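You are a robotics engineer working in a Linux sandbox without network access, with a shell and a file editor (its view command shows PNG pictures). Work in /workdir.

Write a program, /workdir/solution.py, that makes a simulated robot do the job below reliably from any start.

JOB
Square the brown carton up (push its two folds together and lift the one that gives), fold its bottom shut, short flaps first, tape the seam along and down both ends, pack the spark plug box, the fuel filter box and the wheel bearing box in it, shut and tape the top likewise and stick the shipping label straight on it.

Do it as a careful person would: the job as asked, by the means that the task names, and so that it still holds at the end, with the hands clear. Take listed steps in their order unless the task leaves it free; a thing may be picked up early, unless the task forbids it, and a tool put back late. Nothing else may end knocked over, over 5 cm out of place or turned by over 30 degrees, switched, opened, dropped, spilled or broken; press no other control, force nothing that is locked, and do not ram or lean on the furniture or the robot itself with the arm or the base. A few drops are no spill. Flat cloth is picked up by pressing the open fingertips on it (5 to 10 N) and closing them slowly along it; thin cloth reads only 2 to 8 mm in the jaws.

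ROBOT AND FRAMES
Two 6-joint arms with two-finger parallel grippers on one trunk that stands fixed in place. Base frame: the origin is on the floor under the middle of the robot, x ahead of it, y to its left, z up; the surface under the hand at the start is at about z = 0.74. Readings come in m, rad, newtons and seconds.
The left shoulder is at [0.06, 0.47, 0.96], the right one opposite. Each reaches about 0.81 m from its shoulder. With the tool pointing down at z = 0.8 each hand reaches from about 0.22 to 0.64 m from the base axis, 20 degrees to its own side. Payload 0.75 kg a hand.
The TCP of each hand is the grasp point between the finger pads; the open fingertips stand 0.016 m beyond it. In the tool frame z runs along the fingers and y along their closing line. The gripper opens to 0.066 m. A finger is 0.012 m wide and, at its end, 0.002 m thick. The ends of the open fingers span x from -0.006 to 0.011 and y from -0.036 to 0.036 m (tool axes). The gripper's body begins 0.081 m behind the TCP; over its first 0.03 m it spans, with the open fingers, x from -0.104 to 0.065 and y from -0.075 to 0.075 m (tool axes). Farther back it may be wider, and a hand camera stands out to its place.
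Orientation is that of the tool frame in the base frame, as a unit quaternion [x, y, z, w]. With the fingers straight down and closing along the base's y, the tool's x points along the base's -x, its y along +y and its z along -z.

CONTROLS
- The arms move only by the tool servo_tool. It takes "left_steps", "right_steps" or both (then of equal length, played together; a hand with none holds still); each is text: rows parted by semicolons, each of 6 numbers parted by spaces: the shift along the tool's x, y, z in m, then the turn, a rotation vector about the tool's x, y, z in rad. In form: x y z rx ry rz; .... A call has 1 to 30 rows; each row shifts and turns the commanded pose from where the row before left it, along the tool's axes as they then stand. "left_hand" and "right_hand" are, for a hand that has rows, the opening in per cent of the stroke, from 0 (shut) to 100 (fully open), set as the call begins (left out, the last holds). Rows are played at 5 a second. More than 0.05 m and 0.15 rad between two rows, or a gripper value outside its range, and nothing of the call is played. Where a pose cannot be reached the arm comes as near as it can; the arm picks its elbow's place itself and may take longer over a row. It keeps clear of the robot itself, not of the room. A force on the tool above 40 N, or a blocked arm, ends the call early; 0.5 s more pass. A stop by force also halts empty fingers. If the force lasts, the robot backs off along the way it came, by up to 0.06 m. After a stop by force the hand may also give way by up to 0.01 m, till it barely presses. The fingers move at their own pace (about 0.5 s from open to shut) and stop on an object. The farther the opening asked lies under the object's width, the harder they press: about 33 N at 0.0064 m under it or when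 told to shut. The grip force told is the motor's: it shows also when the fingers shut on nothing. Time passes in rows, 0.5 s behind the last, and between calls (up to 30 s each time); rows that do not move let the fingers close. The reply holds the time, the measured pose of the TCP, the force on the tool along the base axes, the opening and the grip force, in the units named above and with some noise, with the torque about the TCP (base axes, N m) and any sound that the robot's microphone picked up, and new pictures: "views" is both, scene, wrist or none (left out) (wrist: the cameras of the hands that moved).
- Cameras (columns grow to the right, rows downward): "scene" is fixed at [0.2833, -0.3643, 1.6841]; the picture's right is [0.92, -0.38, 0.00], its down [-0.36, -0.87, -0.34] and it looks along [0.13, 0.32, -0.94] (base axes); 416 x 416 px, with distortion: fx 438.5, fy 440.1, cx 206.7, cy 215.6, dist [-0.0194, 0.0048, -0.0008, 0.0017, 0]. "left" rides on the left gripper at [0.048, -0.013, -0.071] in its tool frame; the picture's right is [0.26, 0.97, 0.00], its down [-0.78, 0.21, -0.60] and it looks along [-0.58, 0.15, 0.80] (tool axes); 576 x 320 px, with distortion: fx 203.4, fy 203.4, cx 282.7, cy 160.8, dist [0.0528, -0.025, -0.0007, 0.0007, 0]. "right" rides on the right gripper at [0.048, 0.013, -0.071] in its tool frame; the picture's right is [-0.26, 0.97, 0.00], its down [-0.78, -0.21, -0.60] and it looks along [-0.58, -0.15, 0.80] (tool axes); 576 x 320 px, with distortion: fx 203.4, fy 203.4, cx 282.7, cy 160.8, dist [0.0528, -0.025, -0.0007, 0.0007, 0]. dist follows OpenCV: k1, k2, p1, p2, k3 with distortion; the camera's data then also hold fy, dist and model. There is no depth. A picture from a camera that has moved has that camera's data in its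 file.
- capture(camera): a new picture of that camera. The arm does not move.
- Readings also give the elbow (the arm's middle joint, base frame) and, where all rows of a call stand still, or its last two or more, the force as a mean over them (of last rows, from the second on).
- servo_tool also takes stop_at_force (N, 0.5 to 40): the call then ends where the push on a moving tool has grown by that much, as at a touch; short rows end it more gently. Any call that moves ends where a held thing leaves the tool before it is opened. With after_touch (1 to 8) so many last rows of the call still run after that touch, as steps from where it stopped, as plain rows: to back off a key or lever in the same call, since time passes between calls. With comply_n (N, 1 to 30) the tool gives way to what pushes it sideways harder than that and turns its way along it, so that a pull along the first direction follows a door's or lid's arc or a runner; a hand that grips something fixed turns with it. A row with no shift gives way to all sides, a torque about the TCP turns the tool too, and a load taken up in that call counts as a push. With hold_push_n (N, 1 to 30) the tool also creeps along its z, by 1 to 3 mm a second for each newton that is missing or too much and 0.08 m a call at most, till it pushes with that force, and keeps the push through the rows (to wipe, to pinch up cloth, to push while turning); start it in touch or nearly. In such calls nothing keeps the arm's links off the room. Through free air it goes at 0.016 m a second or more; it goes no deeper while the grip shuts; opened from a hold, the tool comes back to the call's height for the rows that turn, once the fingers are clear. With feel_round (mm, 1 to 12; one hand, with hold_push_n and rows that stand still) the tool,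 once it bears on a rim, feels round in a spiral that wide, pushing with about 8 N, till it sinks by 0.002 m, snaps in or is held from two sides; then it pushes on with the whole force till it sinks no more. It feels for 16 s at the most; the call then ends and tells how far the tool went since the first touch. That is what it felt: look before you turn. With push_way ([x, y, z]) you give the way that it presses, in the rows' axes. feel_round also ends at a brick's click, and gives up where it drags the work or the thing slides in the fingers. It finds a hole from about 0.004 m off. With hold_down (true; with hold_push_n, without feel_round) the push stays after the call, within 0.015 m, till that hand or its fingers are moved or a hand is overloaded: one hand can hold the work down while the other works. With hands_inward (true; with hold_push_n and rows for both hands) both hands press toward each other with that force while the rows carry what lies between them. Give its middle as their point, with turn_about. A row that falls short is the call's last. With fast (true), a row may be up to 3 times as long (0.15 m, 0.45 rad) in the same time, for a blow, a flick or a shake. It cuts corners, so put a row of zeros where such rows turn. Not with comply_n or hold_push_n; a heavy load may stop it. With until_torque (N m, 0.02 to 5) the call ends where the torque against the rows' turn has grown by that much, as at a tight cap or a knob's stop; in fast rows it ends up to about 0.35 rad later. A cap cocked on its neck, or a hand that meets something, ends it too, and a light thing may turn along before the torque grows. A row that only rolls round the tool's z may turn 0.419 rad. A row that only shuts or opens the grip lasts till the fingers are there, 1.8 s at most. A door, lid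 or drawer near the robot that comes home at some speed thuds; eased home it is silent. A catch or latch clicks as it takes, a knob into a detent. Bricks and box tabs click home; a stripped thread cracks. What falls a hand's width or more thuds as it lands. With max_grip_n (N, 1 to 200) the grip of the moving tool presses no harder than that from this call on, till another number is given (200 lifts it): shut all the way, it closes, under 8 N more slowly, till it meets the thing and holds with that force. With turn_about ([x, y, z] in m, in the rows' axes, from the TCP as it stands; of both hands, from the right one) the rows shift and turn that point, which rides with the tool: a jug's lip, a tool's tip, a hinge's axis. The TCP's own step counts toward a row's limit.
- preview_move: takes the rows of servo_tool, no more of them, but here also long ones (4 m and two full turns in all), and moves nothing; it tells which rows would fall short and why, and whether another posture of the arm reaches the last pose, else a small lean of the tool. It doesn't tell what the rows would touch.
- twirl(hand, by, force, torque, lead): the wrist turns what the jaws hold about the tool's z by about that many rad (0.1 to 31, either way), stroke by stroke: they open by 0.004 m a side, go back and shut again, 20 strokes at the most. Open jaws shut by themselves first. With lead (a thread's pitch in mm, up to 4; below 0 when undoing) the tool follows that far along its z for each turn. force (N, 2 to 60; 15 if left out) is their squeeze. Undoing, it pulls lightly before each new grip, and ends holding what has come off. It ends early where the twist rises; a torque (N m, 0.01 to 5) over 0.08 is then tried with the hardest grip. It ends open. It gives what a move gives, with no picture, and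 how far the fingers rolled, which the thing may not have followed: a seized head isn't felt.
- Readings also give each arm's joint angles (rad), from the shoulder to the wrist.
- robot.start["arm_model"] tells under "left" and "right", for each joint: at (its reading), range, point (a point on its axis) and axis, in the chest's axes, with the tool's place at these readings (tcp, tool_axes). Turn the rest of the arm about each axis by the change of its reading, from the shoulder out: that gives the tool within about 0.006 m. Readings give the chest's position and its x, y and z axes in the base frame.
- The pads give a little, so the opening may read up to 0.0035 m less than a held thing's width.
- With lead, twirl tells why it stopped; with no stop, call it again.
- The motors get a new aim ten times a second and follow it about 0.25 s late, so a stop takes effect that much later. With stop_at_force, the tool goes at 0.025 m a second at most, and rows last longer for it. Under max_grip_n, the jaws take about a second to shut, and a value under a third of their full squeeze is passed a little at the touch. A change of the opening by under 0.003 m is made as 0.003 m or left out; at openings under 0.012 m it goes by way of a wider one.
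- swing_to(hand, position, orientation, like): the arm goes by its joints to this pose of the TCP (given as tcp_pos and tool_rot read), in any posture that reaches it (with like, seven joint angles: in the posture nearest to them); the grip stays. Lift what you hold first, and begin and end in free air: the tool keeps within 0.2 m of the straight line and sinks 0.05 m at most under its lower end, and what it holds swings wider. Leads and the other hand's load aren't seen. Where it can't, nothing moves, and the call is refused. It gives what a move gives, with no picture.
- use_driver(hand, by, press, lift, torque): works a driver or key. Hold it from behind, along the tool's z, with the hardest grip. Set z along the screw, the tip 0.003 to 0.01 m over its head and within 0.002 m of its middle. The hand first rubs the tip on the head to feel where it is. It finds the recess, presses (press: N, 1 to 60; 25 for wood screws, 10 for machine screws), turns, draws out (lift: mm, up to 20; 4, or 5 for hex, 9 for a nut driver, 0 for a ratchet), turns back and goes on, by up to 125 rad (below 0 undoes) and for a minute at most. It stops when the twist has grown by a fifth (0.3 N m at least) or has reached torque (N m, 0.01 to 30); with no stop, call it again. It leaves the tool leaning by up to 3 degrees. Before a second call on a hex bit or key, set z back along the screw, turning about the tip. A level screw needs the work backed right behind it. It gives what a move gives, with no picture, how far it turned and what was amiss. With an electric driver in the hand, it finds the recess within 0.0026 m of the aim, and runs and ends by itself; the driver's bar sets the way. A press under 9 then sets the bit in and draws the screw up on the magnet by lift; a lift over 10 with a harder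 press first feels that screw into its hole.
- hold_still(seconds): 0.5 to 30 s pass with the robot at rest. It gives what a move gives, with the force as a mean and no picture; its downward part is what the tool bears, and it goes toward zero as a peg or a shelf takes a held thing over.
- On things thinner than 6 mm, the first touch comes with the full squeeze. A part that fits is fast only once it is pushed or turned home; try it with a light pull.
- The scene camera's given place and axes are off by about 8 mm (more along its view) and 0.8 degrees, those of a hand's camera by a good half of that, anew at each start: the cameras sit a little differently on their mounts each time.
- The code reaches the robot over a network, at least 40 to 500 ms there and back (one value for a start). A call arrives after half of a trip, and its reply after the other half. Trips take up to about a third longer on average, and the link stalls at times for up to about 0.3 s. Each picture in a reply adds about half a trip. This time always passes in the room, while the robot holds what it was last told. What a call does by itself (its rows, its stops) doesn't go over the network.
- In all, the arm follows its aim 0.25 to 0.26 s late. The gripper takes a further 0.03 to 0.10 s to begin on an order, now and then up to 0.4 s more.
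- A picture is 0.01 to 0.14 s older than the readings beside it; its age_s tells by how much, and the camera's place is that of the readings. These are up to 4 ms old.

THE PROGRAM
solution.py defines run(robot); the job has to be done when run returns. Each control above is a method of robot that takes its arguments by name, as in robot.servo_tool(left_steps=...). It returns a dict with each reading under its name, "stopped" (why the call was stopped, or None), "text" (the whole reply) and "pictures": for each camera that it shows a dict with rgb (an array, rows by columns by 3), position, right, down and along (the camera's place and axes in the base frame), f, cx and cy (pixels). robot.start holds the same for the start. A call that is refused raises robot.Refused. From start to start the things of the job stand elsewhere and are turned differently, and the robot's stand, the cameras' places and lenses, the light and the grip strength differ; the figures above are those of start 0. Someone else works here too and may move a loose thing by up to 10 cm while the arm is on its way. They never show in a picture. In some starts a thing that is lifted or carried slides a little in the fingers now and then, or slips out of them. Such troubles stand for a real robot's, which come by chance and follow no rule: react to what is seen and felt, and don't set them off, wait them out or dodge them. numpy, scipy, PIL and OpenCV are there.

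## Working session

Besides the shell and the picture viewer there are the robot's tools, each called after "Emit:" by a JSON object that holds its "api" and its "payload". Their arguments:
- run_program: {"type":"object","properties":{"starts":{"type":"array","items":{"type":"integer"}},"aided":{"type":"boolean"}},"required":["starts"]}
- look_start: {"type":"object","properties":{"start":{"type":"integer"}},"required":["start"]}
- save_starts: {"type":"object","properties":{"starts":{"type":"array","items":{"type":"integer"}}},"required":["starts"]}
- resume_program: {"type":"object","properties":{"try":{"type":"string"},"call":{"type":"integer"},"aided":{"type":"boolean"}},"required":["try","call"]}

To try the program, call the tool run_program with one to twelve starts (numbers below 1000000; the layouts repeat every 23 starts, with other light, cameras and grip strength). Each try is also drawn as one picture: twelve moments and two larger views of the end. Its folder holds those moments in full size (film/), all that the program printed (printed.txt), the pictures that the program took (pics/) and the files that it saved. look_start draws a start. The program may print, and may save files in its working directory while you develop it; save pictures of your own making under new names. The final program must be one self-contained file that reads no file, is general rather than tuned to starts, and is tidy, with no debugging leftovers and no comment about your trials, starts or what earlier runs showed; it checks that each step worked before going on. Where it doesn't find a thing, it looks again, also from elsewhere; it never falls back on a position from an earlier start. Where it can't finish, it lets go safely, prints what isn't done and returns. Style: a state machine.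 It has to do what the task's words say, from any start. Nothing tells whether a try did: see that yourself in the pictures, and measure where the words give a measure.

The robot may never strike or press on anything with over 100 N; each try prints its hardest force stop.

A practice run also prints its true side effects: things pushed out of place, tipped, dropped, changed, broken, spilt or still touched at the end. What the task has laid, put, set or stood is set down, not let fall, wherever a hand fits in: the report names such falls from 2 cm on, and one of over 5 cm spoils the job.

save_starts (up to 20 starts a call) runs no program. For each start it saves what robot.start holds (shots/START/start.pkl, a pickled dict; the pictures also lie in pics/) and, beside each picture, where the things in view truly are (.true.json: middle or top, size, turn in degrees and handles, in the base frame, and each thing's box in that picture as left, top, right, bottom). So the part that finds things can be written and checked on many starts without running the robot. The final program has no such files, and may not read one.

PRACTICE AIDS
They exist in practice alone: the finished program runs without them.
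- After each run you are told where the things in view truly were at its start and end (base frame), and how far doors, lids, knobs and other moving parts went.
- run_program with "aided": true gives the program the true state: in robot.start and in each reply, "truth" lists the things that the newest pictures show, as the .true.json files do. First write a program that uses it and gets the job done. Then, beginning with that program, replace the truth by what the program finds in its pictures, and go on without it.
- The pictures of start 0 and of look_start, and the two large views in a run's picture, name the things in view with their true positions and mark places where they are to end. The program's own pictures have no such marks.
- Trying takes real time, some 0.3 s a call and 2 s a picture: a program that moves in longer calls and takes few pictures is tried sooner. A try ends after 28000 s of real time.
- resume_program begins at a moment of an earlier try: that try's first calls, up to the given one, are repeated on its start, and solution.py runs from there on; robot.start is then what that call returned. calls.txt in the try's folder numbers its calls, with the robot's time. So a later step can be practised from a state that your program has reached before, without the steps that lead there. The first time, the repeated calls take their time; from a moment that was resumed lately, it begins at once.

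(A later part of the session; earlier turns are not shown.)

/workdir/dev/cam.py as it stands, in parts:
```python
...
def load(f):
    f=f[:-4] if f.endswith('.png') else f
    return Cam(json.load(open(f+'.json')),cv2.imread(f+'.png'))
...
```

```bash
cd /workdir && for f in e4 e5 e15 e16 e18 e32 e33 e34; do echo "#### $f"; cat dev/$f.py; done
```

```text
#### e4
from harness import *
@guarded
def run(robot):
    b,st=begin(robot,'009_start20/down'); L,R=b.left,b.right
    snap(b,'start')
    def fork(side,y,z,tilt):
        Rt=aim(vec(0,-side*math.sin(tilt),-math.cos(tilt)),side*Y)
        return C@Pose(vec(0,y,z+max(0,0.012*math.sin(tilt)-z))-Rt@vec(-0.002,0,TIP),Rt)
    def tips(): return [np.round((C.inv()@(a.pose@vec(-0.002,0,TIP)))*1000,1).tolist() for a in (L,R)]
    def opened():
        w=[t['now'] for t in b.robot.fresh.values() if 'right wall' in t['name']]
        if w and w[0]>3: 
            snap(b,'opened'); mark(b,st,'open'); return True
    for tl,t,hA in ((16,16,3),(16,8,2),(20,0,2),(16,22,6.5)):
        c=b.robot.truth['brown carton']; yaw=(c['yaw']+90)*DEG; C=flat(*c['centre'][:2],yaw,TABLE)@Pose((0,-0.075,0))
        tl*=DEG; t*=DEG; hA/=1000; hB=0
        b.move({L:fork(1,0.193,0.015,tl),R:fork(-1,-0.193,0.015,t)},speed=0.03)
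        b.move({L:fork(1,0.191,hB,tl),R:fork(-1,-0.191,hA,t)},speed=0.03); b.settle(R,within=0.0007); rep(b,'off %.0f %.0f %.4f'%(tl/DEG,t/DEG,hA)); say(tips())
        b.move({L:fork(1,0.184,hB,tl),R:fork(-1,-0.183,hA,t)},speed=0.02,push={L:-3*Z})
        F=24
        b.press({L:-F*C.R[:,1]-5*Z,R:F*C.R[:,1]}); rep(b,'F %d'%F); say(tips())
        for dz in (0.004,0.008,0.014,0.025):
            b.move({R:fork(-1,-0.183,hA+dz,t)},speed=0.02); rep(b,'dz %.3f'%dz); say(tips())
            if opened(): return
        b.move({R:fork(-1,-0.183,hA+0.002,t)},speed=0.03)
        b.press({L:0*Y,R:0*Y})
        b.move({L:L.target.shifted(0.008*Y),R:R.target.shifted(-0.008*Y)},speed=0.03)
    snap(b,'end')
#### e5
from harness import *
@guarded
def run(robot):
    b,st=begin(robot,'015_start20/a60'); L,R=b.left,b.right
    C=flat(0.467,0.027,0,TABLE)
    def fork(side,y,z,tilt):
        Rt=aim(vec(0,-side*math.sin(tilt),-math.cos(tilt)),side*Y)
        return C@Pose(vec(0,y,z+max(0,0.012*math.sin(tilt)-z))-Rt@vec(-0.002,0,TIP),Rt)
    def both(a,f,y0,tl,tr,out=0):
        a*=DEG; f*=DEG; s=math.sin(a/2)
        return {L:fork(1,y0+0.22*math.cos(f)+0.002*s+out,0.22*math.sin(f)+0.001,tl*DEG),
                R:fork(-1,y0-0.148*math.cos(a-f)-0.003*s-out,-0.001+0.15*math.sin(a-f),tr*DEG)}
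    u=C.R[:,1]; last=vec(60,11,-0.0525,27,8)
    for F,*k in ((3,90,22,-0.09,36,8),(3,115,35,-0.11,44,12),(3,130,41,-0.12,50,16),(3,140,45,-0.13,54,20),(2,125,27,-0.135,56,16),(1,112,12,-0.14,58,12),(0.5,102,0,-0.14,58,8),(0,92,0,-0.14,58,8)):
        P=[both(*x) for x in np.linspace(last,k,4)[1:]]; last=k
        b.move({L:[p[L] for p in P],R:[p[R] for p in P]},speed=0.06,push={L:-F*u,R:F*u}); rep(b,'a %d %d'%tuple(k[:2]))
        if k[0] in (140,102): snap(b,''); mark(b,st,'a%d'%k[0])
    b.move({L:L.target.shifted(0.02*u+0.02*Z),R:R.target.shifted(-0.06*u)},speed=0.04); snap(b,'off')
    b.move({L:L.target.shifted(0.03*u+0.12*Z),R:R.target.shifted(0.08*Z)})
    b.call('hold_still',seconds=5); snap(b,'later'); mark(b,st,'sq')
#### e15
from harness import *
from e6 import clear
from t4 import palm,tilt
@guarded
def run(robot):
    b,st=begin(robot,'016_start20/a140'); L,R=b.left,b.right; P=(L,R); snap(b)
    def fork(side,y,z,tilt,x):
        Rt=aim(vec(0,-side*math.sin(tilt),-math.cos(tilt)),side*Y)
        return Pose(vec(x,y,TABLE+max(z,0.003+0.012*math.sin(tilt)))-Rt@vec(-0.002,0,TIP),Rt)
    def both(a,f,y0,tl,tr,x,low):
        a*=DEG; f*=DEG; s=math.sin(a/2)
        return {L:fork(1,y0+0.22*math.cos(f)+0.003*s,0.22*math.sin(f)+0.001-low,tl*DEG,x),
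                R:fork(-1,y0-0.148*math.cos(a-f)-0.003*s,-0.001+0.15*math.sin(a-f)-low,tr*DEG,x)}
    last=vec(137,45,-0.103,54,20,0.467,0)
    for F,*k in ((2,120,45,-0.07,45,28,0.455,0.003),(1.5,105,50,-0.02,35,32,0.44,0.006),(1,95,58,0.03,30,38,0.43,0.008),(0.5,88,70,0.07,28,42,0.43,0.008),(0,84,81,0.095,28,42,0.43,0.008)):
        Q=[both(*x) for x in np.linspace(last,k,4)[1:]]; last=k
        c=clear([p[a] for p in Q for a in P])
        if c[0]<0.002: say('clear',c); return
        b.move({L:[p[L] for p in Q],R:[p[R] for p in Q]},speed=0.06,push={L:-F*Y,R:F*Y}); rep(b,'a %d %d'%tuple(k[:2]))
    b.move({L:L.target.shifted(0.03*Y),R:R.target.shifted(-0.02*Y+0.01*Z)},speed=0.04); snap(b,'off')
    b.move({L:L.target.shifted(0.06*Y+0.03*Z),R:R.target.shifted(-0.04*Y+0.15*Z)}); b.sweep({a:REST for a in P}); snap(b,'rest'); mark(b,st,'lying')
    T=b.robot.fresh; c0=vec(*T['brown carton']['centre']); c1=vec(*T['brown carton back wall']['centre']); yaw=(T['brown carton']['yaw']+90)*DEG; say(c0,c1,yaw)
    K0=flat(*((c0+c1)/2)[:2],0,TABLE+0.113)@Pose((0,-0.012,0)); l0=-70*DEG
    hold=lambda K,a,s,out=0: palm(K,a.side,l0,tilt(l0+s*90*DEG),0.0785,out)
    def at(s):
        a=s*90*DEG; k=K0.toward(flat(0.42,0.03,0),min(1,2*s)); k.p[2]=TABLE+0.113*math.cos(a)+0.126*math.sin(a)+0.015
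        return k@Pose(R=ry(a))
    c=clear([hold(K0,a,0,0.04) for a in P]); say(c)
    if c[0]<0.004: return
    b.sweep({a:a.ik(hold(K0,a,0,0.05).shifted(0.12*Z),-1) for a in P}); b.move({a:hold(K0,a,0,0.04) for a in P}); b.settle(L,R)
    b.move({a:hold(K0,a,0) for a in P},speed=0.03); rep(b,'touch')
    b.press({a:-a.side*14*Y for a in P}); snap(b,'squeezed'); mark(b,st,'held')
    b.move({a:hold(at(0),a,0) for a in P},speed=0.04)
    for s0 in (0,0.5):
        b.move({a:[hold(at(s),a,s) for s in s0+np.arange(1,6)*0.1] for a in P},speed=0.08,spin=0.4); rep(b,'s %.1f'%(s0+0.5))
        if abs(b.left.pose.p-b.left.target.p).max()>0.012: return
    snap(b,'turned')
    b.move({a:a.target.shifted(-0.015*Z) for a in P},speed=0.02); rep(b,'down')
    b.press({a:0*Z for a in P})
    b.move({a:a.target.shifted(0.03*a.side*Y) for a in P},speed=0.03); snap(b,'off')
    b.move({a:a.target.shifted(0.05*a.side*Y+0.15*Z) for a in P}); b.sweep({a:REST for a in P}); snap(b,'rest'); mark(b,st,'up')
#### e16
from harness import *
from e6 import clear
from t4 import palm,tilt
@guarded
def run(robot):
    b,st=begin(robot,'040_start20/lying'); L,R=b.left,b.right; P=(L,R); snap(b)
    K0=flat(0.433,0.02,0,TABLE+0.113); l0=-70*DEG
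    hold=lambda K,a,s,out=0: palm(K,a.side,l0,tilt(l0+s*90*DEG),0.0785,out)
    def at(s):
        a=s*90*DEG; k=K0.toward(flat(0.42,0.03,0),min(1,2*s)); k.p[2]=TABLE+0.113*math.cos(a)+0.126*math.sin(a)+0.015
        return k@Pose(R=ry(a))
    c=clear([hold(K0,a,0,0.04) for a in P]); say(c)
    if c[0]<0.004: return
    b.sweep({a:a.ik(hold(K0,a,0,0.05).shifted(0.12*Z),-1) for a in P}); b.move({a:hold(K0,a,0,0.045) for a in P}); b.settle(L,R)
    b.move({a:hold(K0,a,0) for a in P},speed=0.03); rep(b,'touch')
    b.press({a:-a.side*14*Y for a in P}); snap(b,'squeezed'); mark(b,st,'held')
    b.move({a:hold(at(0),a,0) for a in P},speed=0.04)
    for s0 in (0,0.5):
        b.move({a:[hold(at(s),a,s) for s in s0+np.arange(1,6)*0.1] for a in P},speed=0.08,spin=0.4); rep(b,'s %.1f'%(s0+0.5))
        if abs(b.left.pose.p-b.left.target.p).max()>0.012: return
    snap(b,'turned')
    b.move({a:a.target.shifted(-0.015*Z) for a in P},speed=0.02); rep(b,'down')
    b.press({a:0*Z for a in P})
    b.move({a:a.target.shifted(0.03*a.side*Y) for a in P},speed=0.03); snap(b,'off')
    b.move({a:a.target.shifted(0.05*a.side*Y+0.15*Z) for a in P}); b.sweep({a:REST for a in P}); snap(b,'rest'); mark(b,st,'up')
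#### e18
from harness import *
from t4 import palm,tilt
from steps import short2,SH,SF,level,LG
def where(b):
    t=b.robot.fresh['brown carton']; c=vec(*t['centre']); yaw=wrap(t['yaw']*DEG,math.pi)
    return Pose(c,rz(yaw))@Pose((0,-0.0768,0))
@guarded
def run(robot):
    b,st=begin(robot,'041_start20/held'); L,R=b.left,b.right; P=(L,R)
    K0=flat(0.433,0.02,0,TABLE+0.113); l0=-70*DEG; K1=flat(0.415,0.04,25*DEG)
    hold=lambda K,a,s,out=0: palm(K,a.side,l0,tilt(l0+s*90*DEG),0.0785,out)
    def at(s):
        a=s*90*DEG; k=K0.toward(K1,min(1,2*s)); k.R=rz(25*DEG*max(0,2*s-1)); k.p[2]=TABLE+0.113*math.cos(a)+0.126*math.sin(a)+0.015
        return k@Pose(R=ry(a))
    b.move({a:hold(at(0),a,0) for a in P},speed=0.04)
    for s0 in (0,0.5):
        b.move({a:[hold(at(s),a,s) for s in s0+np.arange(1,6)*0.1] for a in P},speed=0.08,spin=0.4,push={a:-a.side*14*at(s0+0.5).R[:,1] for a in P}); rep(b,'s %.1f'%(s0+0.5))
        if abs(b.left.pose.p-b.left.target.p).max()>0.012: return
    n=K1.R[:,1]
    b.move({a:a.target.shifted(-0.015*Z) for a in P},speed=0.02); rep(b,'down')
    b.press({a:0*Z for a in P})
    b.move({a:a.target.shifted(0.03*a.side*n) for a in P},speed=0.03); snap(b,'off'); mark(b,st,'off')
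    b.move({a:a.target.shifted(0.03*a.side*n+0.15*Z) for a in P}); b.sweep({a:REST for a in P}); snap(b,'rest'); mark(b,st,'up')
    K=where(b); say(K.p,K.yaw/DEG); K.p[2]=0.866
    b.sweep({a:a.ik(short2(K,a.side,*SH[0]).shifted(0.12*a.side*n+0.03*Z)) for a in P})
    b.move({a:[short2(K,a.side,*k) for k in SH[:2]] for a in P}); b.settle(*P); snap(b,'beside')
    for k,F in zip(SH[2:],SF[2:]):
        b.move({a:short2(K,a.side,*k) for a in P},speed=0.04,push={a:K.R@vec(a.side*F[0],0,F[1]) for a in P}); rep(b,str(k))
        if max(abs(a.pose.p-a.target.p).max() for a in P)>0.014: snap(b,'stuck'); return
    snap(b,'125'); mark(b,st,'s125')
    w=0.012
    b.play({a:[a.goal]*7 for a in P},left_hand=w/STROKE*100,right_hand=w/STROKE*100,max_grip_n=15,push={a:-1*Z for a in P})
    snap(b,'pinched'); mark(b,st,'pinched')
    b.play({a:[a.goal]*4 for a in P},left_hand=100,right_hand=100,max_grip_n=200,push={a:0*Z for a in P}); rep(b,'open')
    b.move({a:[short2(K,a.side,0.033,0.0,0.04,25,0),short2(K,a.side,0.033,0.04,0.03,25,0),short2(K,a.side,0.02,0.10,0,48,10)] for a in P},speed=0.06); snap(b,'out'); mark(b,st,'short')
#### e32
from harness import *
from steps import *
from e18 import where
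@guarded
def run(robot):
    b,st=begin(robot,'059_start20/rest'); L,R=b.left,b.right; P=(L,R)
    K=flat(0.409,0.044,35*DEG,0.866); M=flat(0.42,0.02,0,0.866)
    def follow(S,F,speed=0.08,out=0):
        b.move({a:[palm2(k,a.side,l,t,out) for k,l,t in S] for a in P},speed=speed,spin=0.45,push={a:[-a.side*F*k.R[:,1] for k,l,t in S] for a in P})
    T=35*DEG
    b.sweep({a:a.ik(palm2(K,a.side,0,T,0.05).shifted(0.1*Z),-1) for a in P})
    follow([(K,0,T)],0,out=0.025); b.settle(*P); follow([(K,0,T)],0,0.03); b.press({a:-a.side*7*K.R[:,1] for a in P}); snap(b,'squeezed')
    follow(slide_path(K,M,0,T,T)[1:],7,0.05); snap(b,'steered')
    follow([(M,0,T)],0); follow([(M,0,T)],0,out=0.012); 
    S=tumble_path(M,M,0.126,0.1135,-20*DEG)
    follow([(M,*S[0][1:])],0,out=0.012); b.settle(*P); follow([(M,*S[0][1:])],0,0.03); b.press({a:-a.side*14*Y for a in P}); snap(b,'held')
    follow(S[:6],14); snap(b,'45'); follow(S[6:],14); k,l,t=S[-1]; k=k.shifted(-0.015*Z); follow([(k,l,t)],14,0.02); snap(b,'down')
    b.press({a:0*Z for a in P}); follow([(k,l,t)],0,0.04,out=0.02); snap(b,'off'); mark(b,st,'lying')
    N=flat(0.42,0.02,0,TABLE+0.1135)
    follow([(N@Pose((-0.03*(70-l)/140,0,0)),l*DEG,gentle(l*DEG)) for l in range(60,-71,-10)],0,0.15,out=0.02)
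    S=tumble_path(M,M,0.1135,0.055,-70*DEG,(-0.03,0,0)); k,l,t=S[0]; k=k.shifted(-0.015*Z)
    b.settle(*P); follow([(k,l,t)],0,0.03); b.press({a:-a.side*14*Y for a in P}); snap(b,'held')
    follow(S[:6],14); snap(b,'45'); follow(S[6:],14); k,l,t=S[-1]; k=k.shifted(-0.015*Z); follow([(k,l,t)],14,0.02); snap(b,'down')
    b.press({a:0*Z for a in P}); follow([(k,l,t)],0,0.04,out=0.012); snap(b,'off'); mark(b,st,'upright')
    A=flat(0.42,0.02,0,0.815); B=flat(0.41,0,27*DEG,0.815); T=38*DEG
    follow([(A,0,T)],0,out=0.012); b.settle(*P); follow([(A,0,T)],0,0.03); b.press({a:-a.side*7*Y for a in P})
    follow(slide_path(A,B,0,T,T)[1:],7,0.05); snap(b,'steered'); follow([(B,0,T)],0); follow([(B,0,T)],0,out=0.03)
    b.move({a:a.target.shifted(0.15*Z) for a in P}); b.sweep({a:REST for a in P}); snap(b,'rest'); mark(b,st,'rest')
#### e33
from harness import *
from steps import *
@guarded
def run(robot):
    b,st=begin(robot,'064_start20/rest'); L,R=b.left,b.right; P=(L,R); snap(b)
    K=flat(0.416,0.0015,27*DEG,0.7923)
    S=lambda a,x:splay(K,a.side,x)[0]
    b.sweep({a:a.ik(S(a,-3).shifted(0.06*Z+0.08*a.side*K.R[:,1]),1) for a in P})
    b.move({a:[S(a,-3).shifted(0.04*Z),S(a,-3)] for a in P},speed=0.06); b.settle(*P); snap(b,'in')
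    for A in ((5,15,30,45,60),(75,90,105,115)):
        b.move({a:[S(a,x) for x in A] for a in P},speed=0.04,push={a:[splay(K,a.side,x)[1] for x in A] for a in P}); snap(b,str(A))
    b.call('hold_still',seconds=2)
    b.move({a:[S(a,x) for x in (90,65,45,25)] for a in P},speed=0.06,push={a:0*Z for a in P})
    b.move({a:a.target.shifted(0.07*Z) for a in P}); b.sweep({a:REST for a in P}); snap(b,'splayed'); mark(b,st,'splayed')
    T=b.robot.truth
    for n,h,w,x,y,lean,al,yaw in (('spark plug box',0.026,0.026,0.024,0.012,10,-0.01,90),('fuel filter box',0.034,0.036,0.018,-0.028,10,-0.004,90),('wheel bearing box',0.024,0.048,-0.046,0,0,0.008,-90)):
        B=flat(*T[n]['centre'][:2],-yaw*DEG if n[0]!='w' else 0,BOARD_TOP+h)
        g=pinch(B,0,lean,al); p=pinch(K@Pose((x,y,-0.0448+h+0.002)),0,lean,al); top=pinch(K@Pose((x/2,-0.015,0.125+h)),0,lean,al)
        say(n,near(panels(K,(0,0,-58,-58)),np.vstack([g.shifted(d*Z)@BODY for d in (0,0.03,0.06)])))
        b.sweep({R:R.ik(g.shifted(0.13*Z))}); b.move({R:g.shifted(0.03*Z)},right_hand=min(100,(w+0.02)/STROKE*100)); b.settle(R); b.move({R:g},speed=0.05); b.settle(R)
        b.grip(R,0,12); b.call('hold_still',seconds=0.7); rep(b,'grip')
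        b.move({R:g.shifted(0.03*Z)},speed=0.05); b.move({R:[g.shifted(0.17*Z),top]}); b.settle(R); snap(b,'top','scene','right')
        b.move({R:[p.shifted(0.09*Z),p.shifted(0.025*Z)]},speed=0.07); rep(b,'near'); b.move({R:p},speed=0.03); snap(b,'down','scene','right')
        b.grip(R,R.width+0.009,12); rep(b,'open'); b.move({R:[p.shifted(0.09*Z),top.shifted(-0.01*Z)]},speed=0.08); snap(b,'out','right')
        t=b.robot.fresh.get(n); say('   ',t and ((K.inv()@vec(*t['centre'])).round(4),t['yaw'],t['tilt']))
        b.move({R:top.shifted(-0.12*Y)}); mark(b,st,n[:4])
    b.sweep({R:REST}); snap(b,'packed'); mark(b,st,'packed')
#### e34
from harness import *
from steps import *
def where(b,z=0.7923):
    t=b.robot.fresh['brown carton']; yaw=wrap(t['yaw']*DEG-0.4,math.pi)+0.4
    return flat(*t['centre'][:2],yaw,z)@Pose((0.003,-0.077,0))
@guarded
def run(robot):
    b,st=begin(robot,'065_start20/packed'); L,R=b.left,b.right; P=(L,R); L.drift*=0; R.drift*=0; b.swing(L,REST); b.swing(R,REST); snap(b); K=where(b); say(K.p,K.yaw/DEG)
    def go(f,ks,speed=0.04,load=1): b.move({a:[f(K,a.side,*k)[0] for k in ks] for a in P},speed=speed,push={a:[load*f(K,a.side,*k)[1] for k in ks] for a in P})
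    S=lambda a:fold_short(K,a.side,-8,0.06)[0]
    b.sweep({a:a.ik(S(a).shifted(0.06*Z+0.06*a.side*K.R[:,1]),1) for a in P},left_hand=0,right_hand=0,max_grip_n=200)
    b.move({a:[S(a).shifted(0.045*Z),S(a)] for a in P},speed=0.08); b.settle(*P); snap(b,'beside')
    for ks in (SA[:5],SA[5:8],SA[8:]):
        go(fold_short,ks); snap(b,str(ks[-1]))
        if max(abs(a.pose.p-a.target.p).max() for a in P)>0.011: mark(b,st,'stuck'); return
    b.call('hold_still',seconds=2.5); rep(b)
    go(fold_short,[(120,0.04),(90,0.04),(55,0.05)],0.05,0); b.move({a:a.target.shifted(0.04*Z) for a in P}); snap(b,'short'); mark(b,st,'short')
    S=lambda a:fold_long(K,a.side,-85,0.095)[0]
    b.move({a:[S(a).shifted(0.075*Z),S(a)] for a in P},speed=0.1); b.settle(*P); snap(b,'under')
    go(fold_long,[(-78,0.06)],load=0.3)
    for A in ((-60,-40,-20,0),(20,40,60),(75,88)):
        go(fold_long,[(x,0.057) for x in A]); snap(b,str(A))
        if max(abs(a.pose.p-a.target.p).max() for a in P)>0.012: return
    b.call('hold_still',seconds=2)
    go(fold_long,[(65,0.057),(40,0.057),(15,0.06),(-10,0.07)],0.06,0); snap(b,'released'); mark(b,st,'released')
    K=where(b); say(K.p,K.yaw/DEG); A=K.shifted(0.025*Z); B=flat(0.425,0.015,42*DEG,A.p[2]); T=40*DEG
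    def follow(S,F,speed=0.08,out=0):
        b.move({a:[palm2(k,a.side,l,t,out) for k,l,t in S] for a in P},speed=speed,spin=0.45,push={a:[-a.side*F*k.R[:,1] for k,l,t in S] for a in P})
    b.move({a:palm2(A,a.side,0,T,0.025).shifted(0.06*Z) for a in P},left_hand=100,right_hand=100)
    follow([(A,0,T)],0,out=0.02); b.settle(*P); follow([(A,0,T)],0,0.03); b.press({a:-a.side*7*A.R[:,1] for a in P})
    follow(slide_path(A,B,0,T,T)[1:],7,0.05); snap(b,'steered'); follow([(B,0,T)],0); follow([(B,0,T)],0,out=0.025)
    b.move({a:a.target.shifted(0.07*Z) for a in P},left_hand=0,right_hand=0); snap(b,'off'); K=st.K=where(b); say(K.p,K.yaw/DEG); mark(b,st,'steered')
    go(fold_long,[(0,0.057)],0.08,0); b.settle(*P)
    for A in ((20,40,60),(75,90)): go(fold_long,[(x,0.056) for x in A])
    snap(b,'shut'); mark(b,st,'shut')
```

```bash
cd /workdir && for f in e22 e27 e35 e36 e37 e38 e39 t4; do echo "#### $f"; cat dev/$f.py; done; cat runs/015_start20/solution.py 2>/dev/null | head -60; ls runs | tail -5; ls runs/076_start20
```

```text
#### e22
from harness import *
from steps import *
def gun(b,tag=''):
    t=b.robot.fresh.get('red tape gun'); say('     gun',t and (t['centre'],t['yaw'],t['tilt']),'pred',(b.left.pose@HG.inv()@vec(-0.141,0.05,0)).round(3),[ (n,t) for n,t in b.robot.fresh.items() if 'tape' in n and 'gun' not in n])
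@guarded
def run(robot):
    b,st=begin(robot,'051_start20/held'); L,R=b.left,b.right; P=(L,R)
    K=flat(0.411,0.044,34*DEG,0.866); st.K=K
    g=(rolled(G0,7)@HG).shifted(-0.005*Z)
    b.sweep({L:REST}); b.sweep({L:L.ik(g.back(0.12),-1)}); b.move({L:g.back(0.06)},left_hand=70); b.settle(L)
    b.move({L:g},speed=0.05); b.settle(L); snap(b,'around','left','scene'); gun(b)
    b.grip(L,0.0); b.call('hold_still',seconds=0.5); snap(b,'gripped','left','scene'); gun(b); mark(b,st,'grip')
    b.move({L:[rolled(G0,a,0.001)@HG for a in range(15,86,10)]},speed=0.06,spin=0.4,push={L:1.5*Z}); snap(b,'rolled','left','scene'); gun(b)
    b.move({L:rolled(G0,85,0.1)@HG},speed=0.06,push={L:3.8*Z}); snap(b,'lifted','left'); 
    b.move({L:[gun_at(flat(0.5,0.36,0),0,0.92,-50)@HG,gun_at(flat(0.36,0.28,15*DEG),0,0.90,-25)@HG]}); snap(b,'hang','left','scene'); gun(b); mark(b,st,'hang')
#### e27
from harness import *
from steps import *
H=Pose((0,0,0.007))@HG
def gun(b,K):
    t=b.robot.fresh.get('red tape gun'); G=b.left.pose@H.inv()
    say('     roller',(K.inv()@G.p).round(4),'off',t and ((vec(*t['centre'])-G@vec(-0.141,0.05,0))*1000).round(),t and (t['centre'],t['yaw'],t['tilt']),'w',b.left.width)
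@guarded
def run(robot):
    b,st=begin(robot,'058_start20/down'); L,R=b.left,b.right; P=(L,R); K=st.K
    def go(ks,speed=0.035,**kw):
        A=[lay(K,H,*k) for k in ks]; b.move({L:[a[0] for a in A]},speed=speed,spin=0.35,push={L:[a[1] for a in A]},**kw)
    def see(t): snap(b,t); gun(b,K)
    go([(0.2,40,3,0.3)]); go([(0.2,42,0,0,0.025)]); see('off')
    b.move({L:[gun_at(K,0.15,0.09,35)@H,gun_at(flat(0.5,0.36,10*DEG),0,0.92,-30)@H,rolled(G0,85,0.1)@H]}); see('over')
    b.move({R:R.target.back(0.06)},push={R:0*Z})
    b.move({L:rolled(G0,85,0.015)@H}); b.settle(L); 
    b.move({L:rolled(G0,85,0.0)@H},speed=0.03); see('rim'); L.load=(0.15,L.load[1])
    b.move({L:[rolled(G0,a,0.0)@H for a in range(75,4,-10)]},speed=0.06,spin=0.4); see('flat'); L.load=(0,L.load[1]); L.probe=TIP*Z
    b.grip(L,0.046); see('open'); b.move({L:L.target.back(0.12)},speed=0.08); b.grip(L,STROKE); see('clear'); mark(b,st,'back')
    b.sweep({L:REST})
    peek(b,L,K@vec(0.23,0.1,0.1),K@vec(0.11,0,0.02),low=0.80); rep(b)
    b.sweep({L:REST}); b.sweep({R:REST})
    peek(b,R,K@vec(-0.22,-0.08,0.12),K@vec(-0.11,0,0.03),low=0.86); rep(b); b.sweep({R:REST}); snap(b,'rest'); mark(b,st,'rest')
#### e35
from harness import *
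from steps import *
from e34 import where
H=Pose((0,0,0.007))@HG
def gun(b,K):
    t=b.robot.fresh.get('red tape gun'); G=b.left.pose@H.inv(); k=K.inv()@G
    say('     roller',k.p.round(4),'lean %.1f'%(math.atan2(-k.R[0,0],-k.R[2,0])/DEG),'off',t and ((vec(*t['centre'])-G@vec(-0.141,0.05,0))*1000).round(),t and (t['yaw'],t['tilt']),'w',b.left.width)
@guarded
def run(robot):
    b,st=begin(robot,'068_start20/released'); L,R=b.left,b.right; P=(L,R); K=flat(0.4263,-0.0025,25*DEG,0.7923)
    def go(f,ks,speed=0.04,load=1): b.move({a:[f(K,a.side,*k)[0] for k in ks] for a in P},speed=speed,push={a:[load*f(K,a.side,*k)[1] for k in ks] for a in P})
    A=K.shifted(0.025*Z); B=flat(0.425,0.015,42*DEG,A.p[2]); T=35*DEG; G={L:(0,35*DEG),R:(-20*DEG,50*DEG)}
    def follow(S,F,speed=0.08,out=0):
        b.move({a:[palm2(k,a.side,*G[a],out) for k,l,t in S] for a in P},speed=speed,spin=0.45,push={a:[-a.side*F*k.R[:,1] for k,l,t in S] for a in P})
    b.move({a:a.target.shifted(0.08*Z+0.06*a.side*K.R[:,1]) for a in P})
    b.sweep({a:a.ik(palm2(A,a.side,*G[a],0.05).shifted(0.12*Z),-a.side) for a in P},left_hand=100,right_hand=100)
    follow([(A,0,T)],0,out=0.02); b.settle(*P); follow([(A,0,T)],0,0.03); b.press({a:-a.side*7*A.R[:,1] for a in P})
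    follow(slide_path(A,B,0,T,T)[1:],7,0.05); snap(b,'steered'); follow([(B,0,T)],0); follow([(B,0,T)],0,out=0.025)
    b.move({a:a.target.shifted(0.12*Z) for a in P},left_hand=0,right_hand=0); snap(b,'off'); K=st.K=where(b); say(K.p,K.yaw/DEG); mark(b,st,'steered')
    for a in P: a.drift*=0; b.swing(a,a.ik(fold_long(K,a.side,0,0.057)[0].back(0.03).shifted(0.06*Z),1))
    go(fold_long,[(10,0.057)],0.08,0); b.settle(*P)
    for A in ((25,40,60),(75,90)): go(fold_long,[(x,0.056) for x in A])
    snap(b,'shut'); mark(b,st,'shut')
    b.move({R:straddle(K,0.03,-0.015,0.066,lift=0.008)},speed=0.005,right_hand=100); b.move({R:[straddle(K,0.03,-0.003,0.066,lift=0.008),straddle(K,0.03,0,0.066)]},speed=0.02); rep(b,'straddle')
    b.press({R:-16*Z,L:0*Z}); b.move({L:L.target.back(0.1).shifted(0.05*Z)},left_hand=100); snap(b,'held','scene','left','right'); mark(b,st,'held')
    G1=G0.shifted(vec(0.002,-0.002,0)); g=(rolled(G1,7)@HG).shifted(-0.005*Z)
    b.sweep({L:REST}); b.sweep({L:L.ik(g.back(0.12),-1)}); b.move({L:g.back(0.06)},left_hand=70); b.settle(L)
    b.move({L:g},speed=0.05); b.settle(L); b.grip(L,0.0); b.call('hold_still',seconds=0.5)
    b.move({L:[rolled(G1,a,0.001)@HG for a in range(15,86,10)]},speed=0.06,spin=0.4,push={L:1.5*Z})
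    L.load=(0.38,H.inv()@COM); L.probe=H.inv().p
    b.move({L:rolled(G1,85,0.1)@HG},speed=0.06,push={L:0*Z})
    b.move({L:[gun_at(flat(0.5,0.36,0),0,0.92,-40)@H,gun_at(flat(0.36,0.2,25*DEG),0,0.93,-35)@H,gun_at(K,-0.14,0.12,-38)@H]}); snap(b,'hang'); gun(b,K); mark(b,st,'hang')
    def go(ks,speed=0.035,**kw):
        A=[lay(K,H,*k) for k in ks]; b.move({L:[a[0] for a in A]},speed=speed,spin=0.35,push={L:[a[1] for a in A]},**kw)
    def see(t): snap(b,t); gun(b,K)
    go([(-0.178,-40,0,0,0.012)],0.06); b.settle(L); see('before'); mark(b,st,'before')
    go([(-0.178,-40,0,0,0.0),(-0.178,-40,5,0,-0.002)],0.015); see('pressed')
    go([(-0.173,-40,5,0.3),(-0.1315,-40,5,0.3)]); see('up'); mark(b,st,'up')
#### e36
from harness import *
from steps import *
from e35 import gun,H
def roll(K,x,z,lean,fx=0,fz=0):
    G=gun_at(K,x,z,lean); F=K.R@vec(fx,0,fz); P=G@H
    M=(np.cross(G.p-P.p,F)+np.cross(G@COM-P.p,3.8*Z))@P.R[:,2]
    return P@Pose(R=rz(2.5*DEG*M)),F
@guarded
def run(robot):
    b,st=begin(robot,'071_start20/before'); L,R=b.left,b.right; P=(L,R); K=st.K; b.heard=[]
    def go(ks,speed=0.035,**kw):
        A=[roll(K,*k) for k in ks]; b.move({L:[a[0] for a in A]},speed=speed,spin=0.35,push={L:[a[1] for a in A]},**kw)
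    def see(t,*c): snap(b,t,*c); gun(b,K)
    def tell(t): rep(b,t); gun(b,K)
    W=0.1255; T=0.0643
    go([(-W,0.002,-40),(-W,0.002,-40,5)],0.015); tell('pressed')
    go([(-W,0.007,-40,5,1),(-W,0.05,-40,5,1)]); tell('up')
    go([(-W,0.062,-38,2,1),(-0.123,0.074,-32,0,1),(-0.106,0.072,-18,0.5,0)],0.025); see('over'); mark(b,st,'over')
    go([(-0.106,T,-15),(-0.106,T,-15,0,-11)],0.015); tell('down')
    go([(-0.1,T,-15,1,-11),(-0.088,T,-15,1,-11)]); see('top'); mark(b,st,'top')
    b.press({R:0*Z}); b.move({R:[R.target.back(0.05).shifted(0.02*Z),side_hold(K,-0.02,-0.06).back(0.04)]}); see('free')
    b.move({R:side_hold(K,-0.02,-0.06)},speed=0.04); b.press({R:-20*Z}); tell('side')
    go([(0.0,T,-8,1,-10)]); tell('mid')
    go([(0.06,T,0,1,-9),(0.104,T,20,1,-6)]); see('end'); mark(b,st,'end')
    go([(0.125,0.064,25,1,0),(0.1335,0.052,35,0,-1),(0.1335,0.044,55,0,-1),(0.13,0.038,72,0,-0.5)],0.02); tell('corner')
    go([(W,0.038,72),(W,0.038,72,-7.5,0)],0.02); tell('pressed')
    go([(W,0.033,72,-7.5,-1),(W,0.002,72,-7.5,-1)],0.02); see('laid'); mark(b,st,'laid')
    for th in (50,44,38,32,26,20,14):
        go([(W,0.002,th,-3,-0.5)]); tell('lean %d'%th)
        if 'snap' in b.heard: break
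    see('cut'); go([(W+0.025,0.005,th+5)]); go([(0.17,0.09,35)],0.1); see('away'); mark(b,st,'away')
#### e37
from harness import *
from steps import *
from e35 import gun,H
@guarded
def run(robot):
    b,st=begin(robot,'072_start20/away'); L,R=b.left,b.right; P=(L,R); K=st.K; b.heard=[]
    b.move({L:[gun_at(flat(0.5,0.36,10*DEG),0,0.92,-30)@H,rolled(G0,85,0.1)@H]})
    b.press({R:0*Z}); b.move({R:R.target.shifted(0.05*Z-0.03*Y-0.02*X)})
    b.move({L:rolled(G0,85,0.015)@H}); b.settle(L)
    b.move({L:rolled(G0,85,0.0)@H},speed=0.03); L.load=(0.15,L.load[1])
    b.move({L:[rolled(G0,a,0.0)@H for a in range(75,4,-10)]},speed=0.06,spin=0.4); L.load=(0,L.load[1]); L.probe=TIP*Z
    b.grip(L,0.046); b.move({L:L.target.back(0.12)},speed=0.08); b.grip(L,STROKE)
    b.sweep({L:REST,R:REST}); snap(b,'rest'); mark(b,st,'rest')
    peek(b,L,K@vec(0.22,0.06,0.06),K@vec(0.11,0,0.0),low=0.80); rep(b)
    b.sweep({L:REST})
    peek(b,R,K@vec(-0.21,-0.06,0.13),K@vec(-0.11,0,0.0),low=0.85); rep(b); b.sweep({R:REST})
    peek(b,R,vec(0.40,-0.315,0.88),vec(0.52,-0.315,0.81),low=0.79); rep(b)
    peek(b,R,vec(0.50,-0.42,0.86),vec(0.51,-0.315,0.81),low=0.80); rep(b)
    peek(b,R,vec(0.52,-0.315,0.98),vec(0.54,-0.315,0.82),low=0.84); rep(b)
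    b.sweep({R:REST})
    say([t for n,t in b.robot.truth.items() if 'label' in n])
#### e38
from harness import *
from steps import *
def lab(b,K=Pose()):
    t=b.robot.fresh.get('shipping label'); say('     label',t and ((K.inv()@vec(*t['centre'])).round(4),(b.right.pose.inv()@vec(*t['centre'])).round(4),t['size'],t['yaw'],t['tilt'],t['foot_top_z']))
@guarded
def run(robot):
    b,st=begin(robot,'074_start20/rest'); L,R=b.left,b.right; P=(L,R); K=st.K; b.heard=[]
    F=flat(0.56,-0.315,0,0.821); c=1; T=22
    b.swing(R,REST)
    b.sweep({R:R.ik(nip(F,-0.09,0.08,T,c),-1)},right_hand=40,max_grip_n=200); b.move({R:nip(F,-0.075,0,T,c)}); b.settle(R)
    b.move({R:nip(F,-0.042,0,T,c)},speed=0.04); b.settle(R,within=0.001); snap(b,'around','scene','right'); lab(b); mark(b,st,'around')
    b.grip(R,0); b.call('hold_still',seconds=0.7); snap(b,'nipped','scene','right'); lab(b)
    for x,z in ((-0.052,0.008),(-0.08,0.025),(-0.13,0.06),(-0.16,0.1)):
        b.move({R:nip(F,x,z,T,c)},speed=0.03); snap(b,str(x),'scene','right'); lab(b)
    mark(b,st,'held')
#### e39
from harness import *
from steps import *
from e38 import lab
def rub(K,x,y,z=0.0): return K@touch(slant(-90,35),vec(x,y,0.0528+z),Z)
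@guarded
def run(robot):
    b,st=begin(robot,'075_start20/held'); L,R=b.left,b.right; P=(L,R); K=st.K; b.heard=[]
    c=1; T=22; y=-0.028; top=0.0523
    def see(t): snap(b,t); lab(b,K)
    b.move({R:[nip(K,-0.09,top+0.12,T,c,y-0.05),nip(K,-0.024,top+0.07,T,c,y)]}); b.settle(R); see('above')
    b.move({R:[nip(K,x,top+z,T,c,y) for x,z in ((-0.024,0.054),(-0.033,0.04))]},speed=0.025); see('touch')
    b.move({R:[nip(K,x,top+z,T,c,y) for x,z in ((-0.039,0.025),(-0.042,0.01))]},speed=0.025); b.settle(R); see('laid'); mark(b,st,'laid')
    b.swing(L,REST); b.sweep({L:L.ik(rub(K,0.02,y,0.08))},left_hand=55); b.move({L:rub(K,0.02,y,0.012)}); b.settle(L)
    b.move({L:rub(K,0.02,y)},speed=0.02); b.press({L:-8*Z}); see('pressed'); mark(b,st,'pressed')
    b.grip(R,0.008); see('opened')
    b.move({R:nip(K,-0.062,top+0.008,T,c,y)},speed=0.02); see('out')
    b.move({R:nip(K,-0.1,top+0.04,T,c,y)},speed=0.04); see('away'); mark(b,st,'away')
    b.sweep({R:REST})
    b.move({L:rub(K,-0.03,y)},speed=0.03); see('wiped')
    b.press({L:0*Z}); b.move({L:rub(K,-0.03,y,0.06)}); b.sweep({L:REST}); see('end'); mark(b,st,'end')
    peek(b,L,K@vec(0,0.13,0.13),K@vec(0,-0.02,0.05),low=0.86); lab(b,K)
#### t4
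from world import *
def palm(K,side,lean,t,half,out=0.0):
    """K: frame with y across the squeezed walls; tool x points against w"""
    n=side*Y; w=ry(lean)@Z
    Rt=aim(-(n*math.cos(t)+w*math.sin(t)),-w)
    corner=vec(-0.004 if t>0 else 0.010,0,TIP)
    return K@Pose(n*(half+out)-w*(corner[0]+0.004)-Rt@corner,Rt)
def tilt(lean,most=25*DEG,dip=0.2):
    c=math.cos(lean)
    return min(most,math.asin(min(1,dip/c))) if c>1e-3 else most
if __name__=='__main__':
  for x,y in ((0.42,0.02),(0.40,0.05)):
    for l0 in (-90,-70,-55):
        for arm in (LA,RA):
            for wr in (1,-1):
                P=[]
                for s in np.linspace(0,1,19):
                    a=s*90*DEG; K=Pose((x,y,TABLE+0.113*math.cos(a)+0.126*math.sin(a)),ry(a))
                    P.append(palm(K,arm.side,l0*DEG,tilt(l0*DEG+a),0.0785))
                check(arm,P,tag='%.2f %.2f lean %d wr %d'%(x,y,l0,wr),wrist=wr)
import sys; sys.path.insert(0,'/workdir/dev')
from harness import *
@guarded
def run(robot):
    b,st=begin(robot,'012_start20/open'); L,R=b.left,b.right
    snap(b,'start')
    c=b.robot.truth['brown carton']; yaw=(c['yaw']+90)*DEG; C=flat(*c['centre'][:2],yaw,TABLE)@Pose((0,-0.075,0))
    def fork(side,y,z,tilt):
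        Rt=aim(vec(0,-side*math.sin(tilt),-math.cos(tilt)),side*Y)
        return C@Pose(vec(0,y,z+max(0,0.012*math.sin(tilt)-z))-Rt@vec(-0.002,0,TIP),Rt)
    def both(a,out=0,ph=None):
        f=np.interp(a,[35,115],[0,35])*DEG if ph is None else ph*DEG; y0=np.interp(a,[30,90],[-0.035,-0.07]); tl=np.interp(a,[25,70,115],[16,30,38])*DEG
        a*=DEG; s=math.sin(a/2)
        return {L:fork(1,y0+0.22*math.cos(f)+0.002*s+out,0.22*math.sin(f)+0.001,tl),
                R:fork(-1,y0-0.148*math.cos(a-f)-0.003*s-out,-0.001+0.15*math.sin(a-f),8*DEG)}
    u=C.R[:,1]; last=5
    for a,F in ((8,24),(14,15),(22,9),(30,6),(45,4),(60,3),(75,3),(90,3),(105,3),(115,3)):
        P=[both(x) for x in np.linspace(last,a,4)[1:]]; last=a
        b.move({L:[p[L] for p in P],R:[p[R] for p in P]},speed=0.04,push={L:-F*u-(4 if a<40 else 0)*Z,R:F*u}); rep(b,'a %d'%a)
        if a in (60,90,115): snap(b,''); mark(b,st,'a%d'%a)
    for a in (105,95,85,75):
        b.move(both(a),speed=0.03,push={L:0*u,R:0*u}); rep(b,'back %d'%a)
    snap(b,'75')
    b.move(both(75,0.03,0),speed=0.03); snap(b,'off')
    b.call('hold_still',seconds=5); snap(b,'later'); mark(b,st,'sq')
072_start20
073_start20
074_start20
075_start20
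076_start20
away.pkl
calls.txt
end.pkl
film
film.png
laid.pkl
log.pkl
log.txt
p0537_right.png
p0540_scene.png
p0542_scene.png
p0544_scene.png
p0550_scene.png
p0552_scene.png
p0554_scene.png
p0556_scene.png
p0559_scene.png
p0563_scene.png
p0566_left.png
pics
pressed.pkl
printed.txt
solution.py
```

```bash
cd /workdir && ls start0/pics shots/0/pics && python3 - <<'E'
import json,glob
for f in sorted(glob.glob('/workdir/shots/0/pics/*scene*.true.json')):
    t=json.load(open(f))
    for k,v in t.items():
        if k!='things': print(k,str(v)[:600])
    for x in t['things']: print(x)
E
```

```text
shots/0/pics:
000_left.json
000_left.png
000_left.true.json
000_right.json
000_right.png
000_right.true.json
000_scene.json
000_scene.png
000_scene.true.json

start0/pics:
000_left.json
000_left.png
000_right.json
000_right.png
000_scene.json
000_scene.png
time_s 0.0
{'name': 'spark plug box', 'centre': [0.336, -0.331, 0.759], 'size': [0.088, 0.026, 0.026], 'yaw': -89.0, 'tilt': 0, 'foot_top_z': [0.746, 0.772], 'box': [217, 338, 241, 379]}
{'name': 'brown carton inside', 'top': [0.417, 0.081, 0.818], 'size': [0.208, 0.138], 'yaw': -82.0}
{'name': 'fuel filter box', 'centre': [0.412, -0.354, 0.763], 'size': [0.07, 0.036, 0.034], 'yaw': -89.0, 'tilt': 0, 'foot_top_z': [0.746, 0.78], 'box': [248, 331, 282, 372]}
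{'name': 'wheel bearing box', 'centre': [0.414, -0.244, 0.758], 'size': [0.048, 0.048, 0.024], 'yaw': -89.0, 'tilt': 0, 'foot_top_z': [0.746, 0.77], 'box': [235, 295, 253, 316]}
{'name': 'shipping label', 'centre': [0.541, -0.316, 0.821], 'size': [0.076, 0.114, 0.0], 'yaw': -89.0, 'tilt': 0, 'foot_top_z': [0.82, 0.822], 'box': [288, 276, 355, 335]}
{'name': 'brown carton left bottom flap', 'centre': [0.372, 0.11, 0.748], 'handles': [[0.346, 0.082, 0.749]], 'moves': 'turns', 'axis': [0.13, -0.99, 0.03], 'pivot': [0.41, 0.115, 0.748], 'now': 0.0, 'shut_open': [90.0, 0.0], 'box': [138, 139, 195, 201]}
{'name': 'brown carton front bottom flap', 'centre': [0.373, 0.075, 0.742], 'handles': [[0.339, 0.106, 0.742]], 'moves': 'turns', 'axis': [-0.13, 0.99, 0.0], 'pivot': [0.411, 0.08, 0.742], 'now': 0.0, 'shut_open': [90.0, 0.0], 'box': [138, 154, 194, 227]}
{'name': 'spares board', 'centre': [0.46, -0.298, 0.743], 'size': [0.22, 0.35, 0.006], 'yaw': -89.0, 'tilt': 0, 'foot_top_z': [0.74, 0.746], 'box': [178, 251, 372, 404]}
{'name': 'label feeder', 'centre': [0.567, -0.316, 0.783], 'size': [0.12, 0.118, 0.075], 'yaw': -89.0, 'tilt': 0, 'foot_top_z': [0.746, 0.821], 'box': [289, 261, 372, 341]}
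{'name': 'brown carton left wall', 'centre': [0.456, 0.121, 0.748], 'moves': 'turns', 'axis': [-0.99, -0.13, 0.0], 'pivot': [0.466, 0.047, 0.749], 'now': 2.0, 'shut_open': [90.0, 0.0], 'box': [166, 122, 230, 185]}
{'name': 'brown carton back bottom flap', 'centre': [0.393, -0.074, 0.751], 'handles': [[0.368, -0.113, 0.751]], 'moves': 'turns', 'axis': [0.13, -0.99, 0.0], 'pivot': [0.431, -0.069, 0.751], 'now': 0.0, 'shut_open': [90.0, 0.0], 'box': [167, 188, 223, 257]}
{'name': 'brown carton back wall', 'centre': [0.481, -0.062, 0.751], 'moves': 'turns', 'axis': [-0.99, -0.13, 0.0], 'pivot': [0.495, -0.171, 0.749], 'now': 178.0, 'shut_open': [90.0, 0.0], 'box': [194, 167, 270, 228]}
{'name': 'brown carton left top flap', 'centre': [0.541, 0.132, 0.748], 'handles': [[0.57, 0.136, 0.748]], 'moves': 'turns', 'axis': [-0.13, 0.99, -0.03], 'pivot': [0.503, 0.127, 0.748], 'now': 0.0, 'shut_open': [90.0, 0.0], 'box': [200, 109, 257, 167]}
{'name': 'brown carton front top flap', 'centre': [0.549, 0.098, 0.742], 'handles': [[0.579, 0.102, 0.742]], 'moves': 'turns', 'axis': [0.13, -0.99, 0.0], 'pivot': [0.511, 0.093, 0.742], 'now': 0.0, 'shut_open': [90.0, 0.0], 'box': [227, 109, 258, 168]}
{'name': 'brown carton back top flap', 'centre': [0.569, -0.05, 0.751], 'handles': [[0.598, -0.046, 0.751]], 'moves': 'turns', 'axis': [-0.13, 0.99, 0.0], 'pivot': [0.531, -0.055, 0.751], 'now': 0.0, 'shut_open': [90.0, 0.0], 'box': [233, 155, 303, 237]}
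{'name': 'red tape gun', 'centre': [0.501, 0.325, 0.775], 'size': [0.307, 0.125, 0.058], 'yaw': 0.0, 'tilt': 0, 'foot_top_z': [0.746, 0.804], 'handles': [[0.408, 0.308, 0.775]], 'box': [127, 46, 249, 106]}
```

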